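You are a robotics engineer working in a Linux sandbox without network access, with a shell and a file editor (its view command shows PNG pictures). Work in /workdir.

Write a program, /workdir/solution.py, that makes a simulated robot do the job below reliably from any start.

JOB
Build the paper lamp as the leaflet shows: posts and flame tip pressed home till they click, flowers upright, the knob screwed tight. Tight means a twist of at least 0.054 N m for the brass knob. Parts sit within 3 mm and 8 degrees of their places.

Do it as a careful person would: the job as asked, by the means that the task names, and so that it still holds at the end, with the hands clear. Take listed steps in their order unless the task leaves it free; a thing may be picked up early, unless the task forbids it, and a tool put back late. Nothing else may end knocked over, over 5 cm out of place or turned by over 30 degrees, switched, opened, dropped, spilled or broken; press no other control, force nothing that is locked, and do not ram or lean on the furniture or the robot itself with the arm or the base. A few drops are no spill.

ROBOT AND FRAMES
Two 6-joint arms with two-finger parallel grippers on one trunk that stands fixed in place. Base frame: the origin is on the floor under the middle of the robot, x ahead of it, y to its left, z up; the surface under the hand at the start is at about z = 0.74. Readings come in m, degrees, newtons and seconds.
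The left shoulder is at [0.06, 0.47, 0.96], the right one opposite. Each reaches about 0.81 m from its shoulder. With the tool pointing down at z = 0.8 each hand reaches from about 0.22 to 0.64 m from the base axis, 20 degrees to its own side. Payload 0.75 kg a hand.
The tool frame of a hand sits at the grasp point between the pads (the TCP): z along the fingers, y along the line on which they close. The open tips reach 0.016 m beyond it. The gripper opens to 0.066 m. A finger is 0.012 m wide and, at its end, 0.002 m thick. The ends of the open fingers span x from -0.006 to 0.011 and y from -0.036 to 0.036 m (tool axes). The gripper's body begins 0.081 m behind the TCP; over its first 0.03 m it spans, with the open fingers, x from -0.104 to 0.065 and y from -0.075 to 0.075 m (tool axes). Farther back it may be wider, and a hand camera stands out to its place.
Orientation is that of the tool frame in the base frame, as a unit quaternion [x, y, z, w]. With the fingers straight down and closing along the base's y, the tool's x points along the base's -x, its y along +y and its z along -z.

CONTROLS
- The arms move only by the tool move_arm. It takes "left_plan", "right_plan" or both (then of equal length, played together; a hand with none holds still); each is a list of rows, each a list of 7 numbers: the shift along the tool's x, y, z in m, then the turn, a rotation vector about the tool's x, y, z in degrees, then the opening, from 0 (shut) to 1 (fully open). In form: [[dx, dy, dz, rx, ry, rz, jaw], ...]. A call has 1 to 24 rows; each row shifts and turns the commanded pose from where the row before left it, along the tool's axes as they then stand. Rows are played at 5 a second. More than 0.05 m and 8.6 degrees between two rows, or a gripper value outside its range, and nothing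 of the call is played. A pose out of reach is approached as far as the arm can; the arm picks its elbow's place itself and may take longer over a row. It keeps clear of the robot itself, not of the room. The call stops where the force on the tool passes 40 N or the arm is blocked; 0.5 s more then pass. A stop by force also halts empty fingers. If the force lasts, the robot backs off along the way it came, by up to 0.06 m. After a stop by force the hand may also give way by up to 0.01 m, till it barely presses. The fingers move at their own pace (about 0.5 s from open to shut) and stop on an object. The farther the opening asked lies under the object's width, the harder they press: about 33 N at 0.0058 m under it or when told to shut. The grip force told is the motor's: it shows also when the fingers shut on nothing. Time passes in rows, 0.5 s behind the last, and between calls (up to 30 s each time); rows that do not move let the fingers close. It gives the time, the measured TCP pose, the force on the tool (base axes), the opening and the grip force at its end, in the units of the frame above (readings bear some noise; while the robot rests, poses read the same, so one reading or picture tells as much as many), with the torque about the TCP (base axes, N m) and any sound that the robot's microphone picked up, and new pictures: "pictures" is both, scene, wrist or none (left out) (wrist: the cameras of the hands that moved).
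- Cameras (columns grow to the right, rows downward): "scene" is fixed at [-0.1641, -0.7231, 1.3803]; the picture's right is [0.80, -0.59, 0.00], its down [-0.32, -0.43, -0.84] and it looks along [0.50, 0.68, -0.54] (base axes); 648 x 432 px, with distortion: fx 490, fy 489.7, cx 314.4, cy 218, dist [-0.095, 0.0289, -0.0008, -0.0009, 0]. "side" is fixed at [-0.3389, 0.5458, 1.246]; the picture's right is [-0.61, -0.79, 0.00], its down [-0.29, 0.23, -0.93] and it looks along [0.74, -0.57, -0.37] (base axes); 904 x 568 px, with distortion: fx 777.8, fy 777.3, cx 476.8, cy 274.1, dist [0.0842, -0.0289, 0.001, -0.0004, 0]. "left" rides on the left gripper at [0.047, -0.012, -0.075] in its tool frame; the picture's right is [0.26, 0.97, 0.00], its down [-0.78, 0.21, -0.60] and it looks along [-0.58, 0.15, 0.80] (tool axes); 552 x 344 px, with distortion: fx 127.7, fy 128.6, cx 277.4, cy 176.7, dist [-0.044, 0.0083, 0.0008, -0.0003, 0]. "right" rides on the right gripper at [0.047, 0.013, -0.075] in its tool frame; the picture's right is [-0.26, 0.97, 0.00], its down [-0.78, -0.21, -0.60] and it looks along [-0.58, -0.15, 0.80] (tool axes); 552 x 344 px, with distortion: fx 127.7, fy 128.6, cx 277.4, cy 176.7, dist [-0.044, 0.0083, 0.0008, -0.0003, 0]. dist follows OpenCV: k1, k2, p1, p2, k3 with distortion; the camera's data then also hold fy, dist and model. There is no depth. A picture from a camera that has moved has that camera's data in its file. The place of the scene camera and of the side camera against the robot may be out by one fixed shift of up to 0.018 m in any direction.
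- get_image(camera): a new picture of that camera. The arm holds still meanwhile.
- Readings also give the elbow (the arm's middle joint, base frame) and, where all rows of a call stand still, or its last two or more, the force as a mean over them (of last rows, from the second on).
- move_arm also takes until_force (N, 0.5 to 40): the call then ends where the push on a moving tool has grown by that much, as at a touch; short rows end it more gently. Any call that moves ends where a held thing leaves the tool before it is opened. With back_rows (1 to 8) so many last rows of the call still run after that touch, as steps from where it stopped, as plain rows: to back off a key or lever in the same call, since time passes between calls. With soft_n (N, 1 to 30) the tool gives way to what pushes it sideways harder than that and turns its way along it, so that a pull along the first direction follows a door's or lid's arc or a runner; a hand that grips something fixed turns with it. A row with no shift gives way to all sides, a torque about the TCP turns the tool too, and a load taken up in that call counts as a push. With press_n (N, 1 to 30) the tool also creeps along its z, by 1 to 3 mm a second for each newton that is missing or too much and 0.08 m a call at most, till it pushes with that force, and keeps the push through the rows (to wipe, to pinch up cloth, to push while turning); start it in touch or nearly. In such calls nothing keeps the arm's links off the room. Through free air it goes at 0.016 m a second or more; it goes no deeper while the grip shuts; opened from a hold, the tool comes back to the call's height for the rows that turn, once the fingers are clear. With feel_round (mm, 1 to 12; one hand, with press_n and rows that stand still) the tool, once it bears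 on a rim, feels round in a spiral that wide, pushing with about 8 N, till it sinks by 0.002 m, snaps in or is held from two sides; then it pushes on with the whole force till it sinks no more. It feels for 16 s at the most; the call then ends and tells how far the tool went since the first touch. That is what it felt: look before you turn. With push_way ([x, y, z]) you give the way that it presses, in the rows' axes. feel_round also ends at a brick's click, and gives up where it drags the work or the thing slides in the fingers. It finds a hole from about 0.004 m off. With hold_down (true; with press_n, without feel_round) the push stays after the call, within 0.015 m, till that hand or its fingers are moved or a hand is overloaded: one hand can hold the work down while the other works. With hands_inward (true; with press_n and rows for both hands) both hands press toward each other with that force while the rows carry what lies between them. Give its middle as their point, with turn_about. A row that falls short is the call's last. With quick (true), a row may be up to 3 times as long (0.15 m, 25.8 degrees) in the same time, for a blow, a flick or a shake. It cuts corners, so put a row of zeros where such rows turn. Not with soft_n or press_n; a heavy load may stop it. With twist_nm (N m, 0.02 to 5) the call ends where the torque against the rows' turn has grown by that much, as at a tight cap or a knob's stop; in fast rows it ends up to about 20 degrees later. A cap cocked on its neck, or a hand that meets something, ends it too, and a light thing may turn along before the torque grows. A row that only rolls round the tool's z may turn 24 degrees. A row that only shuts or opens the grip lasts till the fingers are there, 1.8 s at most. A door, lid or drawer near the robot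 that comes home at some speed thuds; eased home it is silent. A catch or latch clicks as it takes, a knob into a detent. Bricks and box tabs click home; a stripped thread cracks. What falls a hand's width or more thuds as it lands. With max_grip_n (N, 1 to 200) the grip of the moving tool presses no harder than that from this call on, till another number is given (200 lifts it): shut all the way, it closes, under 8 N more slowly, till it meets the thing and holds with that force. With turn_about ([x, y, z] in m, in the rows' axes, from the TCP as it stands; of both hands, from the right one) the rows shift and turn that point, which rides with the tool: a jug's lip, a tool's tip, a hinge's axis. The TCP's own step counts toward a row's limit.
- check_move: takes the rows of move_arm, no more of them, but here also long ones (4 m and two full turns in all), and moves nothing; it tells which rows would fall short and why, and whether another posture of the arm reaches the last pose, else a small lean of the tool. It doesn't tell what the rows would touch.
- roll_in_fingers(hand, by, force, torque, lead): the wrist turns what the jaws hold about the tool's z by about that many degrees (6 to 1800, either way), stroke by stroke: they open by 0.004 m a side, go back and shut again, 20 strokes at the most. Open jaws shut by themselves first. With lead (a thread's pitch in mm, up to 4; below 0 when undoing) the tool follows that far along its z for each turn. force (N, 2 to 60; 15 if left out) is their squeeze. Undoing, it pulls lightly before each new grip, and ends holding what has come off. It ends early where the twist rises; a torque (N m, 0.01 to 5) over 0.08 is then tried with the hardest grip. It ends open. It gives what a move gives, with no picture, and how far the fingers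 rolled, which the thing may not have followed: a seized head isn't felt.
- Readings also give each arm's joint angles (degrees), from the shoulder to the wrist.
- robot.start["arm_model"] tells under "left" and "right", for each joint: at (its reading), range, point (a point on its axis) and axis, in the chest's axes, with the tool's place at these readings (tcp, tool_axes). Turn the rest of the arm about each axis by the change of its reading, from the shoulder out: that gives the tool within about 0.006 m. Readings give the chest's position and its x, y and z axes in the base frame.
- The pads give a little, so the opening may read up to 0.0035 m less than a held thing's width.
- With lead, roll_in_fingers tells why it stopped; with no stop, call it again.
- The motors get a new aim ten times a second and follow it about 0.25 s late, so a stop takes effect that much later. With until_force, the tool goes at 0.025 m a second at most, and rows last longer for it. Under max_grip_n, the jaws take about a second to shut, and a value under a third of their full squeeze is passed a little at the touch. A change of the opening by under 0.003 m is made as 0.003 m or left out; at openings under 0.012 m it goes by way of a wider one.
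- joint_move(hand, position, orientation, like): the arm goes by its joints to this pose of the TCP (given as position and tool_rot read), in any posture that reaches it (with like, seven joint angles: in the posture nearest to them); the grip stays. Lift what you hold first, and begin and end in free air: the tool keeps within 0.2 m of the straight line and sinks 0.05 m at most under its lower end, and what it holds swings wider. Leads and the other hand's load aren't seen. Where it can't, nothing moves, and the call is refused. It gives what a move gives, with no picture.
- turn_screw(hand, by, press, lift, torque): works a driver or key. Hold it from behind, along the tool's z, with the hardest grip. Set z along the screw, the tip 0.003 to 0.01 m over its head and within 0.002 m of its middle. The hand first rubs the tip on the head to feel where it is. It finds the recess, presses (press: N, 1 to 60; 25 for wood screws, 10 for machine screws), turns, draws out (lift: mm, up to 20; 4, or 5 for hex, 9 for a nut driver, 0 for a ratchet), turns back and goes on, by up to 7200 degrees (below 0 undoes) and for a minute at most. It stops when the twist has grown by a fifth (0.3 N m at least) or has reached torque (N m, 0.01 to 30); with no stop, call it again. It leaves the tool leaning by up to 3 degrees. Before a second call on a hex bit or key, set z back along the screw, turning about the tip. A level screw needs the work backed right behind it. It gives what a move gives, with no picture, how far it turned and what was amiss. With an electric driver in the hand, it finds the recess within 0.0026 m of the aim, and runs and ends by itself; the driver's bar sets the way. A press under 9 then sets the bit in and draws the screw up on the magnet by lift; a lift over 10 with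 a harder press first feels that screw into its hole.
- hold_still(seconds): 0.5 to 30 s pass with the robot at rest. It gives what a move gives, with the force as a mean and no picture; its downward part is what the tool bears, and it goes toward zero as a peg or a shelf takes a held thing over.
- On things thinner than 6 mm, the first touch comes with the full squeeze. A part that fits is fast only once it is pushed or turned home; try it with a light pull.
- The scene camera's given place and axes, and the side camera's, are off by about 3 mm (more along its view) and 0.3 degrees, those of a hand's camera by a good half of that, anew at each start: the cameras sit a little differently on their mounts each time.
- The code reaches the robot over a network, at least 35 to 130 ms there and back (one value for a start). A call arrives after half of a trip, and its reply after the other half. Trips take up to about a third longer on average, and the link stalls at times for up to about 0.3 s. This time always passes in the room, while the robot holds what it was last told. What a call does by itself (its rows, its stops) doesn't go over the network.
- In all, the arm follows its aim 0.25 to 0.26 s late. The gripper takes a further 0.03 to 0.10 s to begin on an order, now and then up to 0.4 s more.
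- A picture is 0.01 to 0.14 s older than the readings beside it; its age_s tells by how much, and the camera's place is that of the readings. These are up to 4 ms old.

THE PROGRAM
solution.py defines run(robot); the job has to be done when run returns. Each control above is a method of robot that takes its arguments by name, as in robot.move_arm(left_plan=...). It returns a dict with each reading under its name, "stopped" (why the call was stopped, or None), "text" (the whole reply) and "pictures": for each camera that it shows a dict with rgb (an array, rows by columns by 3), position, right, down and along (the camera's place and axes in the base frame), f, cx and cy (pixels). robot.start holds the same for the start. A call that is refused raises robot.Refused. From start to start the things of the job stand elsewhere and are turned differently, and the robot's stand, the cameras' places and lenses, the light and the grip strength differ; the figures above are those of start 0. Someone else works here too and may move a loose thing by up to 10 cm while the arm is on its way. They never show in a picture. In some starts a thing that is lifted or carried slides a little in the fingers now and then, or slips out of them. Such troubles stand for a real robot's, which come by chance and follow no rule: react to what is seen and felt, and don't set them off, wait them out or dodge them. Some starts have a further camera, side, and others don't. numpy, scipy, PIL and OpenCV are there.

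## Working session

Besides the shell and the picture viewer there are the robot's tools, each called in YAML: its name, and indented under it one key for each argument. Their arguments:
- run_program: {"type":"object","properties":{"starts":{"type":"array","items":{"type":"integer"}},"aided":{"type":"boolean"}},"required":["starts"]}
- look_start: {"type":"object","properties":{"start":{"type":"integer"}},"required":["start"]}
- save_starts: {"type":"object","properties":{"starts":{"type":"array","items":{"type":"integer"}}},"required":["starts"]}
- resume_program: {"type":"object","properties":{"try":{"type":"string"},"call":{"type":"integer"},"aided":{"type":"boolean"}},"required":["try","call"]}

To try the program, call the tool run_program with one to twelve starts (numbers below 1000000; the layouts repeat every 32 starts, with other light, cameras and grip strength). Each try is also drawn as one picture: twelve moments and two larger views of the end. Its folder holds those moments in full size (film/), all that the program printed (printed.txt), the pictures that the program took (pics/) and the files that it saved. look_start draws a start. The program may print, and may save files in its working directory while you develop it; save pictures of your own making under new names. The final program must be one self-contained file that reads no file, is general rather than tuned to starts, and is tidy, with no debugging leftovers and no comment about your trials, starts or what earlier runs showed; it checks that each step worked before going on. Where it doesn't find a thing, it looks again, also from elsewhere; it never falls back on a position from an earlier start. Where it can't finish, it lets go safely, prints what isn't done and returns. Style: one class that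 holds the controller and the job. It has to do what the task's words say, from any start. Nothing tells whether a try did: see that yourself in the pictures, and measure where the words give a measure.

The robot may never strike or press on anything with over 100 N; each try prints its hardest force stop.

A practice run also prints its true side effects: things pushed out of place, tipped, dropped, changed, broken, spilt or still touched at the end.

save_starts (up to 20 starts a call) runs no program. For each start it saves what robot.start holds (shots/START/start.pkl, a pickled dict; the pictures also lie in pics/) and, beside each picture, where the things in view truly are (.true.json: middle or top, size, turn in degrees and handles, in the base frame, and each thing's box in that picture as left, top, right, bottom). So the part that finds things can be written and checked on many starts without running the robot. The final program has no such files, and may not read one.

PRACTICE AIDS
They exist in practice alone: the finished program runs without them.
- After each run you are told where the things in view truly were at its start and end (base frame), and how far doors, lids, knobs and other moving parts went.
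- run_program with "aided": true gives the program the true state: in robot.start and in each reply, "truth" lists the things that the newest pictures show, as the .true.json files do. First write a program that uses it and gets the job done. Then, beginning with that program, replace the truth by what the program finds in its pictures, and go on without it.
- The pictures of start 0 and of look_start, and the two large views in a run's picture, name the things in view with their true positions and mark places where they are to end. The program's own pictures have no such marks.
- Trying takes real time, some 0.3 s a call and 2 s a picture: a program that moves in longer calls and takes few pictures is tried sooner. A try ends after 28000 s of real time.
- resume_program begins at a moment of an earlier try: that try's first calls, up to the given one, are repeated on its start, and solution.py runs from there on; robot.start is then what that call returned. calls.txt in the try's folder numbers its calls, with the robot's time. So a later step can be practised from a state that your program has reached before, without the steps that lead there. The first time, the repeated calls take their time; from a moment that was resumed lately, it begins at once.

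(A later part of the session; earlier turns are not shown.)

```bash
cd /workdir && cat src/60_arm.py src/70_see.py
```

```text
class Stuck(Exception):
    """A step cannot be done from here."""


class Unreachable(Stuck):
    """The robot would not play a move; nothing of it was sent."""


class LampBuilder:
    """The controller of both arms and the job. All poses are in the board's frame."""

    def __init__(self, robot):
        self.robot, self.reply, self.random, self.clicks = robot, robot.start, np.random.default_rng(0), 0
        self.left, self.right = self.arms = [self.make_arm(side) for side in ("left", "right")]
        self.take_readings(robot.start)
        for arm in self.arms:
            self.lose_command(arm)
        self.board, self.things, self.lamp, self.twists = make_thing("board", BOARD, np.eye(4)), [], [], []

    def other(self, arm):
        return self.left if arm is self.right else self.right

    # Calibration: from the motors' readings to the true poses of the camera and the fingers.

    def make_arm(self, side):
        start = self.robot.start
        read = pose(start[side + "_position"], Rotation.from_quat(start[side + "_tool_rot"]).as_matrix())
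        mount = inverse(read) @ make_view(start["pictures"][side]).pose
        spread = np.r_[rad([1.5, 1, 1, 3, 2, 1]), [0.003] * 3, rad([0.5] * 3), 0.03, 0.03, 0.005]
        return Record(side=side, mount=mount, eye=mount.copy(), errors=np.zeros(15), covariance=np.diag(spread ** 2),
                      anchor=None, grey=np.full(3, 128.0), masks={}, jaw=1.0, held=None, grip=None)

    @staticmethod
    def model_camera(arm, q):
        tool = chain(arm.side, q + arm.errors[:6])[0]
        return shifted(tool @ pose(arm.errors[6:9], turn(arm.errors[9:12])) @ arm.mount, arm.errors[12:])

    def model_slope(self, arm, q):
        """How the camera moves with each error: joint offsets, the tool's offset, the robot's place."""
        tool, camera = chain(arm.side, q + arm.errors[:6])[0], self.model_camera(arm, q)
        axes, lever = tool[:3, :3], camera[:3, 3] - arm.errors[12:] - tool[:3, 3]
        slope = np.zeros((6, 15))
        slope[:, :6] = jacobian(arm.side, q + arm.errors[:6], tool[:3, 3] + lever)
        slope[:3, 6:9], slope[:3, 9:12], slope[3:, 9:12] = axes, np.cross(axes.T, lever).T, axes
        slope[:3, 12:] = np.eye(3)
        return slope

    def camera_at(self, arm, q):
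        """The model's camera pose, corrected by the last sighting as far as that was near."""
        camera = self.model_camera(arm, q)
        if arm.anchor is None:
            return camera
        return twisted(camera, arm.anchor[1] * np.exp(-(norm(q - arm.anchor[0]) / 0.5) ** 2))

    def tool(self, arm, q=None):
        return self.camera_at(arm, arm.q if q is None else q) @ inverse(arm.eye)

    def solve(self, arm, tool):
        """The joint readings at which the fingers truly have this pose, or None."""
        ideal = tool @ arm.eye @ inverse(pose(arm.errors[6:9], turn(arm.errors[9:12])) @ arm.mount)
        ideal = shifted(ideal, -arm.errors[12:])
        for _ in range(2):
            q = joints_for(arm.side, ideal)
            if q is None:
                return None
            q = q - arm.errors[:6]
            if not ((q > JOINT_LOW) & (q < JOINT_HIGH)).all():
                return None
            if arm.anchor is None or norm(q - arm.anchor[0]) > 1:
                break
            ideal = twisted(ideal, twist_between(self.tool(arm, q), tool))
        return q

    def learn(self, arm, fit):
        """Adds a true camera pose to the arm's calibration."""
        q, noise = arm.q.copy(), np.linalg.inv(fit.information + np.eye(6))
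        slope, miss = self.model_slope(arm, q), twist_between(self.model_camera(arm, q), fit.pose)
        gain = arm.covariance @ slope.T @ np.linalg.inv(slope @ arm.covariance @ slope.T + MODEL_SCATTER + noise)
        arm.errors = arm.errors + gain @ miss
        arm.covariance = arm.covariance - gain @ slope @ arm.covariance + np.eye(15) * 4e-9
        miss = twist_between(self.model_camera(arm, q), fit.pose)
        arm.anchor = (q, MODEL_SCATTER @ np.linalg.solve(MODEL_SCATTER + noise, miss))

    def take_readings(self, reply):
        self.reply = reply
        self.clicks += any(line.startswith("heard") and ("snap" in line or "click" in line)
                           for line in reply["text"].splitlines())
        for arm in self.arms:
            read = pose(reply[arm.side + "_position"], Rotation.from_quat(reply[arm.side + "_tool_rot"]).as_matrix())
            arm.q = joints_near(arm.side, rad(np.delete(reply[arm.side + "_joint angles"], 2)), read, (1e4, 1e3))
            arm.width, arm.squeeze = reply[arm.side + "_width"], reply[arm.side + "_finger_force"]
            self.carry_along(arm)

    def carry_along(self, arm):
        if arm.held is not None:
            arm.held.pose = self.tool(arm) @ arm.grip

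    # Motion: joint paths with the friction's dead band added, sent as rows.

    @staticmethod
    def lose_command(arm):
        """The robot has set the commanded pose itself: it lies somewhere near the readings."""
        arm.aim = arm.q + dead_band(arm.side, arm.q)[0]
        slope = jacobian(arm.side, arm.q, SHOULDER[arm.side])
        arm.doubt = slope @ slope.T * rad(1.0) ** 2 + np.eye(6) * 1e-5

    @staticmethod
    def track_command(arm, way, moved):
        """Corrects the commanded pose as it is kept here, from where a free move came to rest."""
        middle, half = dead_band(arm.side, arm.q)
        miss = arm.q + middle + way * moved * half - arm.aim
        slope = np.linalg.pinv(jacobian(arm.side, arm.q, SHOULDER[arm.side]))
        at_tool = np.linalg.pinv(jacobian(arm.side, arm.q))
        noise = at_tool @ MODEL_SCATTER @ at_tool.T + np.diag(np.where(moved, rad(0.06), 3 * half) ** 2)
        arm.doubt = arm.doubt + np.diag([3e-8] * 3 + [1e-7] * 3)
        if miss @ np.linalg.solve(slope @ arm.doubt @ slope.T + noise, miss) > 40:
            arm.doubt = arm.doubt + np.diag([4e-6] * 3 + [2e-5] * 3)
        gain = arm.doubt @ slope.T @ np.linalg.inv(slope @ arm.doubt @ slope.T + noise)
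        arm.aim, arm.doubt = arm.aim + slope @ gain @ miss, arm.doubt - gain @ slope @ arm.doubt

    def send(self, arm, aims, opening=None, **options):
        """Plays commanded joint angles, at least a row for each."""
        arm.jaw = arm.jaw if opening is None else float(np.clip(opening / FULL_OPENING, 0, 1))
        rows, last, path = [], chain(arm.side, arm.aim)[0], []
        for begin, end in zip([arm.aim, *aims], aims):
            rates = np.array([jacobian(arm.side, q) @ (end - begin) for q in np.linspace(begin, end, 4)])
            count = int(max(norm(rates[:, :3], axis=1).max() / 0.044, deg(norm(rates[:, 3:], axis=1).max()) / 7.6)) + 1
            for q in np.linspace(begin, end, count + 1)[1:]:
                here = chain(arm.side, q)[0]
                step, last = twist_between(np.eye(4), inverse(last) @ here), here
                rows.append([*map(float, step[:3]), *map(float, deg(step[3:])), arm.jaw])
                path.append(q)
        for first in range(0, len(rows), 24):
            plan = {arm.side + "_plan": rows[first:first + 24]}
            if len(rows) > 5 and "fall short" in self.robot.check_move(**plan)["text"]:
                raise Unreachable("the %s arm would fall short" % arm.side)
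            self.take_readings(self.robot.move_arm(**plan, **options))
            arm.aim = path[first:first + 24][-1]
            if self.reply["stopped"] or "out of reach" in self.reply["text"]:
                self.lose_command(arm)
                raise Stuck("the %s arm stopped: %s" % (arm.side, self.reply["stopped"] or "out of reach"))
            if self.emptied(arm):
                raise Stuck("the %s has slipped out of the fingers" % arm.held.name)

    @staticmethod
    def emptied(arm):
        return arm.held is not None and arm.width < 0.4 * arm.gauge

    def follow(self, arm, path, opening=None, push=None, free=True, **options):
        """Moves through joint readings, leading each joint by its friction; push adds a force (N) at the TCP."""
        aims, last, way, travel = [], arm.q, np.zeros(6), np.zeros(6)
        for q in path:
            moving = np.abs(q - last) > rad(0.05)
            travel = np.where(moving, np.where(np.sign(q - last) == way, travel, 0) + np.abs(q - last), travel)
            way, last = np.where(moving, np.sign(q - last), way), np.where(moving, q, last)
            middle, half = dead_band(arm.side, q)
            aims.append(q + middle + way * half)
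            if push is not None:
                torque = jacobian(arm.side, q)[:3].T @ push
                aims[-1] += torque / STIFFNESS + (way == 0) * np.clip(torque / STIFFNESS, -half, half)
        self.send(arm, aims, opening, **options)
        if free and push is None:
            self.track_command(arm, way, travel > rad(0.3))

    def creep(self, arm, tools, free=True):
        """Follows near tool poses closely: each joint first backs up, so that its friction lies on a known side."""
        path = self.through(arm, tools)
        way, (middle, half) = np.where(path[-1] < path[0], -1, 1), dead_band(arm.side, path[0])
        self.send(arm, [path[0] + middle - way * (half + rad(0.25))] * 3 + [q + middle + way * half for q in path])
        if free:
            self.track_command(arm, way, np.full(6, True))

    def through(self, arm, tools):
        path = [self.solve(arm, tool) for tool in tools]
        if any(q is None for q in path):
            raise Stuck("a pose is out of reach")
        return path

    def line(self, arm, goal, step=0.02):
        """Joint readings along the straight line to a tool pose."""
        start = self.tool(arm)
        twist = twist_between(start, goal)
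        count = int(max(norm(twist[:3]), norm(twist[3:]) * 0.2) / step) + 1
        return self.through(arm, [twisted(start, twist * k / count) for k in range(1, count + 1)])

    def glide(self, arm, goal, step=0.02, **options):
        self.follow(arm, self.line(arm, goal, step), **options)

    def settle(self, arm, goal, tolerance=0.001, tries=4, point=(0, 0, 0)):
        """Moves until the readings put a point of the tool frame within the tolerance of its goal."""
        for _ in range(tries):
            if norm(apply(self.tool(arm), point) - apply(goal, point)) < tolerance:
                return
            self.glide(arm, goal)

    def set_opening(self, arm, opening, **options):
        self.send(arm, [arm.aim], opening, **options)

    # Keeping clear of things.

    def spheres(self, arm, q, opening, loaded=True):
        tool, origins = self.tool(arm, q), chain(arm.side, q + arm.errors[:6])[2] + arm.errors[12:]
        local = hand_spheres(round(opening, 3))
        if loaded and arm.held is not None:
            points = arm.held.shape.skin
            local = np.vstack([local, np.c_[apply(arm.grip, points), np.zeros(len(points))]])
        forearm = np.c_[np.linspace(origins[2], origins[3], 7), np.full(7, 0.04)]
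        return np.vstack([np.c_[apply(tool, local[:, :3]), local[:, 3]], forearm])

    def clearance(self, arm, path, opening=None, ignore=(), alone=False):
        """For each joint reading of a path, the gap between the arm with its load and all else."""
        opening = max(arm.width, arm.jaw * FULL_OPENING) if opening is None else opening
        loaded = not any(arm.held is skipped for skipped in ignore)
        balls = np.array([self.spheres(arm, q, opening, loaded) for q in path])
        own = balls[..., :3] - arm.errors[12:]
        upper = np.array([chain(arm.side, q)[2][2] for q in path])[:, None] - SHOULDER[arm.side]
        along = np.clip(((own - SHOULDER[arm.side]) * upper).sum(-1) / UPPER_ARM ** 2, 0, 1)
        gaps = norm(own - SHOULDER[arm.side] - along[..., None] * upper, axis=-1) - 0.06
        gaps[:, -7:] = 1
        gaps = np.minimum.reduce([gaps, distance(ROOM, balls[..., :3]), distance(TRUNK, own),
                                  distance(PEDESTAL, own - SHOULDER[arm.side])])
        for thing in (self.board, *self.things):
            if thing.pose is not None and not any(thing is skipped for skipped in (arm.held, *ignore)):
                gaps = np.minimum(gaps, distance(thing.shape, apply(inverse(thing.pose), balls[..., :3])))
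        if not alone:
            other = self.other(arm)
            theirs = self.spheres(other, other.q, other.width)
            apart = cdist(balls[..., :3].reshape(-1, 3), theirs[:, :3]) - theirs[:, 3]
            gaps = np.minimum(gaps, apart.min(1).reshape(gaps.shape))
        return (gaps - balls[..., 3]).min(1)

    @staticmethod
    def comfort(q):
        """How far, in degrees, a posture is from a straight elbow, a straight wrist and the joints' ends."""
        return deg(min(q[2] - rad(25), q[4] - rad(12), rad(158) - q[2], *(JOINT_HIGH - q), *(q - JOINT_LOW)[[0, 1, 3, 5]]))

    def travel(self, arm, goal, margin=0.02):
        """Goes to joint readings by the shortest found way that keeps clear of things."""
        ends = np.array([self.tool(arm, q)[:3, 3] for q in (arm.q, goal)])
        end_gaps = self.clearance(arm, [arm.q, goal])

        def passable(begin, end):
            path = np.linspace(begin, end, int(np.abs(end - begin) @ [0.6, 0.6, 0.5, 0.2, 0.25, 0.15] / 0.025) + 2)
            away = cdist([self.tool(arm, q)[:3, 3] for q in path], ends)
            need = np.minimum(margin, (np.minimum(0.7 * end_gaps, end_gaps - 0.002) + 0.15 * away).min(1))
            return all((self.clearance(arm, path[k::3]) > need[k::3]).all() for k in range(min(3, len(path))))

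        def routes():
            """Ways through postures that are tried out from both ends, mostly backward and upward."""
            if passable(arm.q, goal):
                yield [arm.q, goal]
            trees = [[[arm.q]], [[goal]]]
            for attempt in range(400):
                mine, theirs = trees[attempt % 2], trees[1 - attempt % 2]
                route = mine[self.random.integers(len(mine)) if self.random.random() < attempt / 60 else 0]
                back, up = self.random.uniform(0.2, 1, 2) * [0.06, 0.15] * min(1.3, 0.4 + attempt / 15)
                via = self.solve(arm, shifted(self.tool(arm, route[-1]) @ pose(-Z * back), Z * up))
                if via is None or self.comfort(via) < 3 or (attempt > 10 and self.random.random() < 0.5):
                    via = route[-1] + (theirs[0][0] - route[-1]) * self.random.uniform(0, attempt / 400, 6)
                    via += self.random.normal(size=6) * min(attempt, 40) * 0.005 - np.array([0, 3, 1.5, 0, 0, 0]) * up
                if self.comfort(via) > 3 and passable(route[-1], via):
                    mine.append([*route, via])
                    for rest in sorted(theirs, key=lambda each: norm(each[-1] - via))[:3]:
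                        if passable(via, rest[-1]):
                            yield (mine[-1] + rest[::-1])[::1 - 2 * (attempt % 2)]

        for stops in itertools.islice(routes(), 12):
            ease = goal + (stops[-2] - goal) * min(0.5, rad(2) / max(np.abs(stops[-2] - goal).max(), 1e-9))
            with contextlib.suppress(Unreachable):
                return self.follow(arm, [*stops[1:-1], ease, goal])
        raise Stuck("there is no free way for the %s arm" % arm.side)

    def park(self, arm):
        q = joints_for(arm.side, tool_pose([0.24, -0.42 * MIRROR[arm.side], 1.06]))
        if np.abs(q - arm.q).max() > rad(5):
            self.travel(arm, q)

    # Looking.

    def snap(self, arm):
        """A picture of the hand's camera, with the pose that the calibration gives it."""
        view = make_view(self.robot.get_image(camera=arm.side)["pictures"][arm.side])
        arm.q = joints_near(arm.side, arm.q, view.pose @ inverse(arm.mount), (1e4, 1e4))
        opening, other = round(arm.width, 3), self.other(arm)
        if opening not in arm.masks:
            arm.masks[opening] = past_fingers(view, arm.eye, opening)
        view.free, view.pose, view.grey, view.opening = arm.masks[opening], self.camera_at(arm, arm.q), arm.grey, arm.width
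        view.blockers = [self.board, make_thing("hand", hand_shape(other.width), self.tool(other), 0.002)]
        return view

    def look(self, arm):
        """A picture whose pose is put right on the mat's grid, which also calibrates the arm."""
        view = self.snap(arm)
        marks, slope = grid_marks(view), self.model_slope(arm, arm.q)
        if arm.anchor is None:
            fit = self.search_grid(arm, view, marks, 11)
        else:
            weight = np.linalg.inv(slope @ arm.covariance @ slope.T + 2 * MODEL_SCATTER)
            fit = fit_grid(marks, view.pose, (view.pose, weight))
            if fit.share < 0.6:
                fit = max(fit, self.search_grid(arm, view, marks, 3), key=lambda each: each.hits)
        view.sure = fit.hits > 150 and fit.share > 0.55
        if view.sure:
            self.learn(arm, fit)
            view.pose = self.camera_at(arm, arm.q)
            cells = np.floor((fit.points[:, :2] - MAT_MIDDLE) / GRID)
            cells, counts = np.unique(cells, axis=0, return_counts=True)
            middles = (cells[counts > 3] + 0.5) * GRID + MAT_MIDDLE
            if len(middles) > 15:
                middles = project(view, np.c_[middles, np.full(len(middles), MAT_Z)])
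                view.grey = arm.grey = np.median(sample(view.soft, middles), axis=0)
        self.carry_along(arm)
        view.blockers += [copy_at(thing, thing.pose) for thing in self.things if thing.pose is not None]
        return view

    def search_grid(self, arm, view, marks, span):
        """Finds the grid from far off; at first sight the board's outline tells which cell is which."""
        fits = [fit_grid(marks, guess) for guess in grid_guesses(marks, view.pose, self.tool(arm)[:3, 3], span)]
        fit = max(fits, key=lambda each: each.hits, default=Record(hits=0, share=0.0))
        if arm.anchor is None and fit.hits:
            cells = GRID * np.array([(i, j, 0) for i in range(-3, 4) for j in range(-3, 4)])
            likeness = board_likeness(Record(**{**vars(view), "pose": fit.pose}), cells)
            fit = fit_grid(marks, shifted(fit.pose, cells[likeness.argmax()]))
        return fit

    def viewpoint(self, arm, point, span, shun, across, margin=0.025):
        """Joint readings to see a point from this far: unlike the views to shun, from above or slantwise along an axis."""
        sight, found = unit(np.array([-0.26, -0.06 * MIRROR[arm.side], 1.0])), []
        for azimuth, tilt in itertools.product(range(-120, 121, 20), range(-20, 61, 15)):
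            axes = tool_pose(point, azimuth, tilt)
            q = self.solve(arm, shifted(axes, -axes[:3, :3] @ (arm.eye[:3, 3] + span * sight)))
            if q is not None and self.comfort(q) > 3:
                way = axes[:3, :3] @ sight
                alike = sum(max(0.0, 1 - norm(way - unit(point - view.pose[:3, 3])) / 0.6) for view in shun)
                apt = way[2] if across is None else 0.7 * way[2] - abs(way @ across)
                found.append((2 * apt + 2 * alike + 0.15 * norm(q - arm.q) - 0.01 * min(self.comfort(q), 25), q))
        for _, q in sorted(found, key=lambda each: each[0]):
            eye = self.camera_at(arm, q)[:3, 3]
            tall = [thing for thing in self.things if thing.pose is not None and thing is not arm.held
                    and distance(thing.shape, apply(inverse(thing.pose), point)) > 0.004]
            if self.clearance(arm, [q])[0] > margin and not any(
                    hidden(t.shape, apply(inverse(t.pose), eye), apply(inverse(t.pose), [point]), 0.003)[0] for t in tall):
                return q
        return None

    def inspect(self, arm, point, span, shun=(), across=None):
        """A view of a point from about this far, or None where the arm cannot get one."""
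        for farther in (1.0, 1.25, 1.6):
            q = self.viewpoint(arm, np.asarray(point, float), span * farther, shun, across)
            if q is not None:
                self.travel(arm, q)
                return self.look(arm)
        return None

    def find_board(self):
        """Places the board roughly, from the first pictures of all cameras."""
        shifts = np.array([(-x, -y, 0) for x in np.arange(0.3, 0.7, 0.02) for y in np.arange(-0.3, 0.3, 0.02)])
        likeness = 0.0
        for name, picture in self.robot.start["pictures"].items():
            view = make_view(picture)
            if name in MIRROR:
                view.free = past_fingers(view, getattr(self, name).eye, FULL_OPENING)
            likeness = likeness + board_likeness(view, shifts)
        for arm in self.arms:
            arm.errors[12:] = shifts[likeness.argmax()]

    def calibrate(self, arm, points):
        """Looks over the arm's side of the board; the views also show where the camera sits on the hand."""
        views = []
        for point in points:
            view = self.inspect(arm, [*point, MAT_Z], 0.23 if views else 0.27, views[-1:])
            views += [view] if view and view.sure else []
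        if len(views) < 2:
            raise Stuck("the %s hand's camera does not find the craft board" % arm.side)
        own = [Record(**{**vars(view), "pose": arm.eye, "free": np.ones_like(view.free), "blockers": []})
               for view in views]
        fit = fit_edges(own, [make_thing("fingers", finger_edges(arm.width), np.eye(4))], leeway(0.002, 0, 0))
        if fit.quality > 0.5:
            arm.eye, arm.masks = inverse(fit.pose) @ arm.eye, {}
        return views
```

```bash
cd /workdir && cat src/80_handle.py
```

```text
    # Finding parts.

    def nearest_arm(self, point):
        return min(self.arms, key=lambda arm: self.span(arm, point))

    @staticmethod
    def span(arm, point):
        return norm((point - SHOULDER[arm.side] - arm.errors[12:])[:2])

    def close_views(self, point, count=2, span=0.13):
        arm, views = self.nearest_arm(point), []
        self.make_room(arm)
        for _ in range(count):
            view = self.inspect(arm, point, span, views)
            views += [view] if view else []
        return views

    def make_room(self, arm):
        if self.other(arm).held is None:
            self.park(self.other(arm))

    def confirm(self, thing):
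        """Looks closely where a part is thought to lie; True, and its pose made exact, where it is there."""
        size = norm(thing.shape.high - thing.shape.low)
        views = self.close_views(middle_of(thing), 2, 0.11 + 0.4 * size)
        if not views:
            return False
        fit = fit_part(views, thing, 0.003, 8 if size < 0.1 else 2)
        if fit.quality * fit.contrast < 0.3 or fit.quality < 0.6:
            near = [each for each in sightings(views, thing, 2)
                    if norm(apply(each.pose, thing.shape.middle) - middle_of(thing)) < 0.05]
            fit = max([fit, *near], key=lambda each: each.quality * each.contrast)
        note("confirm", thing.name, fit.quality, fit.contrast, 1e3 * (fit.pose[:3, 3] - thing.pose[:3, 3]))
        if fit.quality < 0.52 or fit.contrast < 0.2:
            return False
        thing.pose, thing.sure = fit.pose, True
        return True

    def search(self, near):
        """Ever more views: round a point, then over the whole board, from near and from farther off."""
        if near is not None:
            yield self.close_views([*near[:2], MAT_Z], 3, 0.2)
        for span, arm in itertools.product((0.2, 0.27), self.arms):
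            self.make_room(arm)
            views = []
            for point in SURVEY[arm.side]:
                views += filter(None, [self.inspect(arm, [*point, MAT_Z], span, views[-1:])])
            yield views

    def find(self, thing):
        """Makes sure of where a loose part lies."""
        if thing.pose is not None and self.confirm(thing):
            return
        near, thing.pose = None if thing.pose is None else middle_of(thing), None
        for views in self.search(near):
            for fit in sightings(views, thing)[:2]:
                note("sighting", thing.name, fit.quality, fit.contrast, 1e3 * apply(fit.pose, thing.shape.middle))
                thing.pose = fit.pose
                if fit.quality * fit.contrast > 0.12 and self.confirm(thing):
                    return
                thing.pose = None
        raise Stuck("the %s is not to be found" % thing.name)

    # Planning how to take and place.

    def stance(self, arm, thing, way, place, grasp, rise, ignore=()):
        """The easiest way for an arm to have this hold on a part at a place, with room to come, go and rise."""
        found = []
        for spin in way.spins:
            tool = place @ spin @ grasp
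            path = []
            for each in (shifted(tool, Z * rise), tool, tool @ pose(-Z * 0.04)):
                q = self.solve(arm, each)
                if q is None or self.comfort(q) < 2:
                    break
                path.append(q)
            else:
                ease = min(self.comfort(q) for q in path)
                found.append(Record(cost=max(0, 22 - ease) ** 2 / 200 + 0.1 * (abs(path[1][5]) + abs(path[1][3])),
                                    arm=arm, way=way, spin=spin, grasp=grasp, path=path))
        best = None
        for each in sorted(found, key=lambda each: each.cost):
            if best is None or each.cost < best.cost:
                gap = self.clearance(arm, each.path, way.opening, [thing, *ignore], alone=True).min()
                each.cost += max(0, 0.006 - gap) * 150
                if gap > 0 and (best is None or each.cost < best.cost):
                    best = each
        return best

    def stances(self, thing, way, place, rise, ignore=()):
        """The stances of both arms for each hold, best first."""
        found = []
        for arm, (dislike, grasp) in itertools.product(self.arms, way.holds):
            stance = self.stance(arm, thing, way, place, grasp, rise, ignore)
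            if stance:
                stance.cost += dislike / 2
                found.append(stance)
        return sorted(found, key=lambda each: each.cost)

    @staticmethod
    def best(choices, thing):
        if not choices:
            raise Stuck("the %s is out of reach" % thing.name)
        return choices[0]

    @staticmethod
    def pair(takes, places):
        """The best stances in which one arm both takes a part and places it, or None."""
        pairs = [Record(cost=take.cost + place.cost, take=take, place=place) for take in takes for place in places
                 if take.arm is place.arm and take.grasp is place.grasp]
        return min(pairs, key=lambda each: each.cost, default=None)

    def at_seat(self, thing, seat):
        way = HANDLING[kind_of(thing)]
        return self.stances(thing, way, shifted(self.lamp[0].pose @ seat, Z * way.free), way.rim + 0.02 - way.free)

    def at_rest(self, thing, place=None):
        way = HANDLING[kind_of(thing)]
        return self.stances(thing, way, thing.pose if place is None else place, way.lift)

    def route(self, thing, seat):
        """The best way to bring a part to its seat, with one hand or from hand to hand, or None."""
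        places, passing = self.at_seat(thing, seat), PASSING.get(kind_of(thing))
        routes = [self.pair(self.at_rest(thing), places)]
        for take in self.stances(thing, passing, thing.pose, passing.lift) if passing else []:
            routes += [Record(cost=take.cost + place.cost + 0.7, take=take, place=place)
                       for place in places if place.arm is not take.arm]
        return min(filter(None, routes), key=lambda each: each.cost, default=None)

    @staticmethod
    def gap_round(thing, place, others):
        """The gap that a part at this place would leave to the others."""
        points = apply(place, thing.shape.skin)
        return min(distance(other.shape, apply(inverse(other.pose), points)).min()
                   for other in others if other.pose is not None and other is not thing)

    def free_places(self, thing):
        """Poses in which a part can be put down on the mat, clear of all else."""
        rests = [turn(Z * rad(a)) @ turn(X * np.pi / 2) for a in (0, 180)] if kind_of(thing) == "post" else [np.eye(3)]
        places = [resting(thing.shape, rest, np.array([x, y])) for rest in rests
                  for x in (-0.125, -0.075) for y in np.arange(-0.39, 0.39, 0.04)]
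        return [place for place in places if self.gap_round(thing, place, [self.board, *self.things]) > 0.02]

    def stopover(self, thing, places):
        """A free place to move a part to, with the way there; if possible one that leads on to one of these stances."""
        takes, options, arm = self.at_rest(thing), [], self.best(places, thing).arm
        for place in self.free_places(thing):
            there = self.at_rest(thing, place)
            first, second = self.pair(takes, there), self.pair(there, places)
            if first:
                onward = second.cost if second else 10 + 30 * self.span(arm, place[:3, 3])
                options.append((first.cost + onward + norm(place[:3, 3] - thing.pose[:3, 3]), place, first))
        return self.best(sorted(options, key=lambda each: each[0]), thing)[1:]

    # Taking and letting go.

    def take(self, thing, stance, freedom=None, pivot=None):
        """Grips a part, after a last look at it from just above."""
        arm, way = stance.arm, stance.way
        self.set_opening(arm, way.opening)
        self.travel(arm, stance.path[2])
        view = self.look(arm)
        if freedom is None:
            small = norm(thing.shape.high - thing.shape.low) < 0.1
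            freedom, pivot = leeway((0.003, 0.003, 0.0005), 1.5 if small else 0.4, 7 if small else 2), middle_of(thing)
        fit = fit_edges([view], [thing], freedom, pivot)
        note("take", thing.name, fit.quality, fit.count, 1e3 * (apply(fit.pose, thing.shape.middle) - middle_of(thing)))
        thing.sure = False
        if fit.quality < 0.45:
            raise Stuck("the %s is not where it was" % thing.name)
        thing.pose = fit.pose
        tool = thing.pose @ stance.spin @ stance.grasp
        self.glide(arm, tool @ pose(-Z * 0.015))
        self.glide(arm, tool, 0.008)
        self.settle(arm, tool, 0.0015, 3, (0, 0, 0.012))
        self.set_opening(arm, 0.0)
        note("gripped", arm.width, arm.squeeze, 1e3 * twist_between(tool, self.tool(arm))[:3])
        if not way.width - 0.0045 < arm.width < way.width + 0.003 or arm.width < 0.0004:
            self.let_go(arm, way.opening)
            raise Stuck("the fingers did not get hold of the %s" % thing.name)
        thing.pose = thing.pose @ stance.spin
        grip = inverse(self.tool(arm)) @ thing.pose
        grip[1, 3] -= apply(grip, apply(stance.grasp, (0.004, 0, 0.012)))[1]
        arm.held, arm.grip, arm.taken, arm.gauge = thing, grip, grip, arm.width
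        self.expect_load(arm)

    @staticmethod
    def expect_load(arm):
        slope = jacobian(arm.side, arm.q, SHOULDER[arm.side]) @ (jacobian(arm.side, arm.q)[2] / STIFFNESS)
        arm.doubt = arm.doubt + np.outer(slope, slope) * 0.5 ** 2

    def rise(self, arm, height):
        self.glide(arm, shifted(self.tool(arm), Z * height), 0.012)

    def relax(self, arm):
        self.follow(arm, [arm.q], free=False)

    def let_go(self, arm, opening):
        """Opens the fingers and draws them back."""
        self.relax(arm)
        arm.held = None
        self.set_opening(arm, opening)
        self.expect_load(arm)
        self.glide(arm, self.tool(arm) @ pose(-Z * 0.04), 0.012)

    def see_grip(self, arm, views):
        """Measures how the held part sits in the fingers: as it was taken, unless it has clearly slid."""
        thing, tool = arm.held, self.tool(arm)
        thing.pose, pads = tool @ arm.taken, apply(tool, (0.004, 0, 0.011))
        slack = len(views)
        near = fit_edges(views, [thing], slack * leeway((0.0004, 0.0003, 0.0004), (0.4, 0.6), 0.4, tool[:3, :3]), pads)
        wide = near if near.quality > 0.75 else fit_edges(
            views, [thing], leeway((0.003, 0.0005, 0.003), (1, 4), 1, tool[:3, :3]), pads)
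        slid = wide.quality > max(0.5, near.quality + 0.22)
        fit = wide if slid else near
        note("grip", near.quality, wide.quality, "SLID" * slid, 1e3 * (inverse(thing.pose) @ fit.pose)[:3, 3])
        arm.grip = inverse(tool) @ fit.pose if fit.quality > 0.35 else arm.taken
        arm.taken = arm.grip if slid or len(views) > 1 else arm.taken
        self.carry_along(arm)
        return fit

    def pick_up(self, thing, stance):
        self.make_room(stance.arm)
        self.take(thing, stance)
        self.rise(stance.arm, stance.way.lift)
        self.see_grip(stance.arm, [self.look(stance.arm)])

    def hand_over(self, giver, stance):
        """The giver shows its part upright in front of the robot, and the other hand takes it from the far side."""
        thing, taker = giver.held, stance.arm
        meeting = pose(giver.errors[12:] + [0.27, 0, 0.94], turn(Z * MIRROR[giver.side] * np.pi / 2))
        self.park(taker)
        self.travel(giver, self.through(giver, [meeting @ inverse(giver.grip)])[0])
        self.see_grip(giver, [self.look(giver)])
        spin = pose((0, 0, 0), turn(Z * np.pi))
        path = self.through(taker, [thing.pose @ spin @ stance.grasp @ pose(-Z * 0.04)]) * 3
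        giver.held = None
        try:
            self.take(thing, Record(arm=taker, way=stance.way, spin=spin, grasp=stance.grasp, path=path))
        except Stuck:
            giver.held = thing
            raise
        self.let_go(giver, stance.way.opening)
        self.park(giver)
        self.see_grip(taker, [self.look(taker)])

    def relay(self, thing, place, route):
        """Moves a part to another place on the mat."""
        note("relay", thing.name, 1e3 * place[:3, 3])
        self.pick_up(thing, route.take)
        self.put_down(route.take.arm, place @ route.place.spin)
        self.find(thing)

    def put_aside(self, arm):
        """Sets the held part down at the nearest free place that the hand can get to."""
        thing, way = arm.held, HANDLING[kind_of(arm.held)]
        for place in sorted(self.free_places(thing), key=lambda place: norm(place[:3, 3] - thing.pose[:3, 3])):
            stance = self.stance(arm, thing, way, place, inverse(arm.grip), way.lift)
            if stance:
                return self.put_down(arm, place @ stance.spin)
        raise Stuck("there is no place to put the %s down" % thing.name)

    def put_down(self, arm, place):
        """Sets the held part down gently."""
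        way = HANDLING[kind_of(arm.held)]
        self.travel(arm, self.through(arm, [shifted(place, Z * way.lift) @ inverse(arm.grip)])[0])
        self.see_grip(arm, [self.look(arm)])
        self.glide(arm, shifted(place, Z * 0.008) @ inverse(arm.grip), 0.008)
        self.creep(arm, [shifted(place, Z * height) @ inverse(arm.grip) for height in np.linspace(0.008, -0.002, 5)], False)
        self.let_go(arm, way.opening)
```

```bash
cd /workdir && cat src/82_insert.py
```

```text
    # Putting parts into the lamp.

    def see_lamp(self, views, shift=0.0015):
        """Measures where the lamp stands."""
        base = self.lamp[0]
        self.move_lamp(pose([*base.pose[:2, 3], MAT_Z], turn(Z * heading(base.pose))))
        fit = fit_edges(views, self.lamp, leeway((shift, shift, 0.0004), 0.15, 500 * shift))
        note("lamp", fit.quality, fit.count, 1e3 * fit.pose[:3, 3], deg(heading(fit.pose)), fit.sigma)
        if fit.quality < 0.5 and shift < 0.006:
            return self.see_lamp(views, 0.006)
        if fit.quality < 0.45:
            base.sure = False
            raise Stuck("the lamp is not where it was")
        self.move_lamp(fit.pose)
        return self.see_lamp(views, 0.001) if shift > 0.004 else None

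    def move_lamp(self, place):
        for thing in self.lamp:
            thing.pose = place @ thing.seat

    def offset(self, arm, seat):
        """How far the held part's origin is from its seat."""
        return arm.held.pose[:3, 3] - (self.lamp[0].pose @ seat)[:3, 3]

    def over(self, arm, seat, height, aside=(0, 0), lean=(0, 0, 0)):
        """The tool pose that has the held part this far over its seat, leaning by a rotation vector."""
        return twisted(self.lamp[0].pose @ seat, np.r_[aside, height, lean]) @ inverse(arm.grip)

    def sight(self, arm, watched=False):
        """Measures the lamp and the held part, also through the other hand's camera where that watches."""
        views = [self.look(arm)]
        self.see_lamp(views)
        if watched:
            view = self.look(self.other(arm))
            fit = fit_edges([view], self.lamp, leeway(0.001, 0.2, 0.2), arm.held.pose[:3, 3])
            note("watcher", fit.quality, fit.count, 1e3 * fit.amount[:3] * 0.001)
            view.pose = inverse(fit.motion) @ view.pose
            views += [view] if fit.quality > 0.4 else []
        self.see_grip(arm, views)

    def height(self, arm, seat):
        return self.offset(arm, seat)[2]

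    def lower(self, arm, seat, top, bottom, aside, lean, free):
        """Lowers the held part over its seat, from one height to another."""
        heights = np.linspace(top, bottom, int((top - bottom) / 0.002) + 2)
        self.creep(arm, [self.over(arm, seat, height, aside, lean) for height in heights], free)
        note("lower", 1e3 * (self.offset(arm, seat) - [*aside, bottom]), self.reply[arm.side + "_contact_force"])

    def enter(self, arm, seat, way):
        """Finds the mouth of the seat: leaning, the part dips its lowest corner in and slides home along it."""
        outward = (self.lamp[0].pose @ seat)[:3, 3] - SHOULDER[arm.side] - arm.errors[12:]
        corners = [self.lamp[0].pose[:3, :3] @ unit(np.array([*corner, 0])) for corner in CORNERS]
        toward = max(corners, key=lambda corner: corner @ outward)
        lean, clear = np.cross(Z, toward) * rad(way.lean), way.rim + 0.005
        for attempt in range(12):
            aside = self.random.normal(size=2) * min(attempt, 4) * 0.0003 - toward[:2] * way.lead
            self.lower(arm, seat, clear + 0.004, clear, aside, lean, True)
            self.sight(arm)
            self.lower(arm, seat, clear, way.rim - 0.003, aside, lean, False)
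            for force in (0, 1, 2, 3):
                if self.height(arm, seat) < way.inside:
                    break
                goal = self.over(arm, seat, way.rim - 0.004, aside + 1.6 * toward[:2] * way.lead, lean)
                self.glide(arm, goal, 0.002, push=force * (toward * way.lead * 400 - Z))
                note("slide", 1e3 * self.offset(arm, seat), self.reply[arm.side + "_contact_force"])
            self.sight(arm)
            if self.height(arm, seat) < way.inside:
                return
            self.rise(arm, 0.008)
        raise Stuck("the %s does not find its seat" % arm.held.name)

    def pane_over(self, arm, seat, corner, tilt, swing=0.0):
        """The tool pose that has a pane's near lower corner this far from its groove's mouth, the far one tilted up."""
        place = pose(PANE_CORNERS[0] + corner + Z * HANDLING["pane"].rim, turn(Z * rad(swing)) @ turn(-Y * rad(tilt)))
        return self.lamp[0].pose @ seat @ place @ pose(-PANE_CORNERS[0]) @ inverse(arm.grip)

    def pane_corners(self, arm, seat):
        """How far the held pane's lower corners are from the mouths of their grooves."""
        corners = apply(inverse(self.lamp[0].pose @ seat) @ arm.held.pose, PANE_CORNERS)
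        return corners - PANE_CORNERS - Z * HANDLING["pane"].rim

    def thread_near_corner(self, arm, seat, aim):
        """Dips the tilted pane's near corner into its groove, mending the aim as it goes; True where it sinks in."""
        middle = np.array([0.0006, 0.0, 0.0])
        for _ in range(6):
            stray = Y * self.random.normal() * 0.0003
            heights = np.linspace(0.013, -0.003, 8)
            self.creep(arm, [self.pane_over(arm, seat, aim + stray + Z * height, 5) for height in heights], False)
            near = self.pane_corners(arm, seat)[0]
            note("near", 1e3 * near, 1e3 * aim)
            aim[:2] -= 0.4 * np.clip(near - stray - middle, -0.002, 0.002)[:2]
            if near[2] < -0.0015:
                return True
            self.glide(arm, self.pane_over(arm, seat, aim + Z * 0.014, 5), 0.006, free=False)
        return False

    def thread_far_corner(self, arm, seat):
        """Levels the pane about its near corner; True where the far one has sunk into its groove as well."""
        for attempt in range(6):
            swing = self.random.normal() * min(attempt, 3) * 0.15
            self.glide(arm, self.pane_over(arm, seat, [0.0005, 0, -0.005], 5, swing), 0.003, free=False)
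            if self.pane_corners(arm, seat)[0, 2] > -0.0025:
                return False
            tools = [self.pane_over(arm, seat, [-0.0005, 0, -0.005], tilt, swing) for tilt in np.linspace(5, 1, 6)]
            self.creep(arm, tools, False)
            note("far", 1e3 * self.pane_corners(arm, seat).ravel(), swing)
            if self.pane_corners(arm, seat)[1, 2] < -0.0018:
                return True
        return False

    def seen_in_grooves(self, arm, seat, count):
        """Whether both cameras show so many of the pane's lower corners in their grooves."""
        self.sight(arm, True)
        corners = self.pane_corners(arm, seat)[:count]
        note("corners", 1e3 * corners.ravel())
        return (np.abs(corners[:, :2]) < 0.0024).all() and (corners[:, 2] < -0.001).all()

    def thread(self, arm, seat):
        """Threads a pane into both grooves while the other hand's camera watches, and lets it down."""
        way, watcher = HANDLING["pane"], self.other(arm)
        place = self.lamp[0].pose @ seat
        if not self.inspect(watcher, apply(place, Z * way.rim), 0.12, (), place[:3, 1]):
            raise Stuck("the other hand cannot watch the pane")
        aim = np.array([0.0006, 0.0, 0.0])
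        for _ in range(6):
            for _ in range(2):
                self.creep(arm, [self.pane_over(arm, seat, Z * height, 5) for height in np.linspace(0.02, 0.014, 4)])
            self.sight(arm, True)
            if (self.thread_near_corner(arm, seat, aim) and self.seen_in_grooves(arm, seat, 1)
                    and self.thread_far_corner(arm, seat) and self.seen_in_grooves(arm, seat, 2)):
                break
            self.glide(arm, shifted(self.tool(arm), Z * 0.02), 0.004, free=False)
        else:
            raise Stuck("the pane does not find its grooves")
        self.park(watcher)
        heights = np.arange(0.001, way.free + 0.001, 0.002)
        path = self.through(arm, [self.over(arm, seat, height) for height in heights])
        last = min(heights[self.clearance(arm, path, way.opening, [arm.held]) > 0.002], default=way.free)
        for height in (0.12, 0.102, 0.07, 0.035, last):
            self.glide(arm, self.over(arm, seat, height), 0.005, free=False)
            note("down", 1e3 * self.offset(arm, seat), 1e3 * height)
            if self.height(arm, seat) > height + 0.006:
                raise Stuck("the pane jams in its grooves")

    def press(self, arm, goal, most, travel):
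        """Pushes down toward a tool pose, ever harder, until it clicks or the hand slides on too far."""
        clicks = self.clicks
        for force in range(4, most, 3):
            here = self.tool(arm)
            self.follow(arm, self.through(arm, [shifted(goal, Z * (here[2, 3] - goal[2, 3]))]), push=-Z * force)
            note("press", force, 1e3 * (self.tool(arm)[:3, 3] - goal[:3, 3]), self.reply[arm.side + "_contact_force"])
            if self.clicks > clicks or self.tool(arm)[2, 3] < goal[2, 3] - travel:
                break
        self.relax(arm)

    def approach(self, arm, seat):
        """Carries the held part to just over its seat; gives the seat turned as the part will sit in it."""
        thing, way = arm.held, HANDLING[kind_of(arm.held)]
        place = shifted(self.lamp[0].pose @ seat, Z * way.free)
        stance = self.stance(arm, thing, way, place, inverse(arm.grip), way.rim + 0.02 - way.free)
        if stance is None:
            raise Stuck("the %s cannot be put in as it is held" % thing.name)
        self.make_room(arm)
        self.travel(arm, stance.path[0])
        self.sight(arm)
        return seat @ stance.spin

    def sits(self, arm, thing):
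        """Looks at the part last put in, from two sides; False, and the part loose again, where it is not in its place."""
        views = [self.look(arm)]
        views += filter(None, [self.inspect(arm, apply(thing.pose, Z * thing.shape.high[2]), 0.13, views, thing.pose[:3, 1])])
        self.lamp.pop()
        self.see_lamp(views)
        thing.pose = self.lamp[0].pose @ thing.seat
        spin = 2 * (len(HANDLING[kind_of(thing)].spins) < 5)
        fit = fit_edges(views, [thing], leeway((0.001, 0.001, 0.004), 2, spin), middle_of(thing))
        off = twist_between(thing.pose, fit.pose)
        note("misfit", thing.name, fit.quality, fit.count, 1e3 * off[:3], deg(off[3:]), fit.sigma)
        if fit.quality > 0.5 and norm(off[:2]) < 0.003 and off[2] < 0.0028 and norm(off[3:]) < rad(6):
            self.lamp.append(thing)
            return True
        thing.pose, thing.sure = fit.pose, fit.quality > 0.6
        return False

    def adopt(self, thing, seat):
        """From now on the part moves with the lamp."""
        thing.seat = seat
        self.lamp.append(thing)
        self.move_lamp(self.lamp[0].pose)

    def put_in(self, arm, seat):
        """Puts the held part into its seat and lets go of it."""
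        thing, kind = arm.held, kind_of(arm.held)
        way, seat, clicks = HANDLING[kind], self.approach(arm, seat), self.clicks
        if kind == "pane":
            self.thread(arm, seat)
        else:
            self.enter(arm, seat, way)
            self.glide(arm, self.over(arm, seat, way.rest - 0.001), 0.003, push=-Z * 1.0)
            note("in", 1e3 * self.offset(arm, seat))
        if kind in PRESSING and self.clicks == clicks:
            self.press(arm, self.over(arm, seat, 0), 30, 0.004)
        if kind == "knob":
            self.start_thread(arm)
            seat = shifted(seat, Z * way.rest)
        thing.clicked = self.clicks > clicks
        self.adopt(thing, seat)
        self.let_go(arm, way.opening)
        self.move_lamp(self.lamp[0].pose)

    def press_on_top(self, thing):
        """Pushes a post or the flame home from its top, where the fingers cannot slide."""
        way = PRESSING[kind_of(thing)]
        stance = self.best(self.stances(thing, way, thing.pose, 0.01), thing)
        arm, clicks, seat = stance.arm, self.clicks, thing.seat
        self.make_room(arm)
        self.take(thing, stance, leeway((0.0005, 0.0005, 0.0007), 1.2, 0.5), thing.pose[:3, 3])
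        self.press(arm, self.over(arm, seat @ stance.spin, 0), 35, 0.012)
        thing.clicked = self.clicks > clicks
        self.let_go(arm, way.opening)
        self.move_lamp(self.lamp[0].pose)

    def drag_lamp(self, goal):
        """Slides the base over the mat by the candle in its ring."""
        base, candle = self.lamp[:2]
        way, move = HANDLING["candle"], np.append(goal - base.pose[:2, 3], 0)
        ends = [(stance, self.solve(stance.arm, shifted(candle.pose @ stance.spin @ stance.grasp @ pose(-Z * 0.04), move)))
                for stance in self.stances(candle, way, candle.pose, 0.01)]
        stance = self.best([stance for stance, q in ends if q is not None and self.comfort(q) > 5
                            and self.clearance(stance.arm, [q], way.opening, self.lamp, alone=True)[0] > 0.01], candle)
        arm = stance.arm
        self.make_room(arm)
        self.take(candle, stance)
        seat, level = candle.seat @ stance.spin, self.tool(arm)[2, 3]
        for _ in range(8):
            move, before = np.append(goal - base.pose[:2, 3], 0), candle.pose[:3, 3]
            if norm(move) < 0.005:
                break
            goal_tool = shifted(self.tool(arm), unit(move) * min(norm(move), 0.03))
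            goal_tool[2, 3] = level
            self.glide(arm, goal_tool, 0.003, push=1.5 * unit(move) - 0.5 * Z)
            self.move_lamp(shifted(base.pose, (candle.pose[:3, 3] - before) * [1, 1, 0]))
            self.see_lamp([self.look(arm)], 0.003)
            self.carry_along(arm)
            note("drag", 1e3 * self.offset(arm, seat))
        self.let_go(arm, way.opening)
        self.see_lamp([self.look(arm)])

    # Screwing the knob on.

    def sweep(self, arm, knob, place, grasp):
        """The turns about the knob's axis, clockwise in order, through which an arm can carry a hold on it."""
        turns = [np.eye(4)]
        for sign in (1, -1):
            last = self.solve(arm, place @ grasp)
            for angle in range(10, 81, 10):
                each = pose((0, 0, 0), turn(Z * sign * rad(angle)))
                q = self.solve(arm, place @ each @ grasp)
                if (q is None or last is None or self.comfort(q) < 8 or np.abs(q - last).max() > rad(35)
                        or self.clearance(arm, [q], HANDLING["knob"].opening, [knob], alone=True)[0] < 0.002):
                    break
                turns, last = [each, *turns] if sign > 0 else [*turns, each], q
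        return turns

    def stroke(self, arm, tools, axis):
        """Turns the gripped knob, pressing lightly; gives the twist at the end, as read and from the wrist's lag."""
        self.follow(arm, self.through(arm, tools), push=-Z * 1.5)
        lever = self.tool(arm)[:3, 3] - axis
        moment = self.reply[arm.side + "_moment"] + np.cross(lever, self.reply[arm.side + "_contact_force"])
        return moment[2], twist_between(tools[-1], self.tool(arm))[5] * STIFFNESS[5]

    def start_thread(self, arm):
        place, grasp = arm.held.pose, inverse(arm.grip)
        tools = [place @ each @ grasp for each in self.sweep(arm, arm.held, place, grasp) if heading(each) <= 0]
        self.stroke(arm, tools, place[:3, 3])

    def see_knob(self, arm, knob):
        """Measures the lamp, and how far the knob still stands over the lid."""
        view = self.look(arm)
        self.see_lamp([view])
        fit = fit_edges([view], [knob], leeway((0.0002, 0.0002, 0.0007), 0, 0))
        if fit.quality > 0.45:
            knob.seat = shifted(knob.seat, Z * (fit.pose[2, 3] - knob.pose[2, 3]))
            self.move_lamp(self.lamp[0].pose)
        note("knob", fit.quality, 1e3 * (knob.seat[2, 3] - SEATS["knob"][0][2, 3]))
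        return knob.seat[2, 3] - SEATS["knob"][0][2, 3]

    def tighten(self, knob):
        """Screws the knob down stroke by stroke; the grip is so light that it slips before the lamp turns along."""
        way = HANDLING["knob"]
        choices = [(stance, self.sweep(stance.arm, knob, knob.pose @ stance.spin, stance.grasp))
                   for stance in self.stances(knob, way, knob.pose, 0.01)]
        stance, turns = self.best(sorted(choices, key=lambda each: each[0].cost + 20 / len(each[1])), knob)
        arm, twists, step = stance.arm, self.twists, PITCH * (len(turns) - 1) / 36
        self.make_room(arm)
        self.set_opening(arm, way.opening)
        self.travel(arm, stance.path[2])
        self.see_knob(arm, knob)
        self.glide(arm, knob.pose @ stance.spin @ stance.grasp, 0.008)
        done = len(turns) - sum(heading(each) < 0 for each in turns)
        for _ in range(int(0.011 / max(step, 1e-4))):
            gap = self.see_knob(arm, knob)
            tools = [knob.pose @ stance.spin @ each @ stance.grasp for each in turns]
            self.follow(arm, self.through(arm, tools[:done][::-1]))
            self.settle(arm, tools[0], 0.0012, 3)
            self.set_opening(arm, 0.0, max_grip_n=SCREWING_GRIP)
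            if abs(arm.width - way.width) > 0.004:
                raise Stuck("the fingers did not get hold of the knob")
            twists.append(self.stroke(arm, tools, knob.pose[:3, 3]))
            note("stroke", len(turns), *twists[-1], arm.squeeze, arm.width)
            self.relax(arm)
            self.set_opening(arm, way.opening, max_grip_n=200)
            knob.seat, done = shifted(knob.seat, -Z * min(step, max(gap, 0))), len(turns)
            if len(twists) > 6 and gap < 0.0018:
                read, felt = (twists[-3:] - np.median(twists[:int(len(twists) * 0.6)], axis=0)).T
                if read.mean() > TIGHT and felt.min() > 1.6 * TIGHT:
                    print("The knob is tight, with about %.2f N m." % felt.mean())
                    return self.let_go(arm, way.opening)
        raise Stuck("the knob does not get tight")
```

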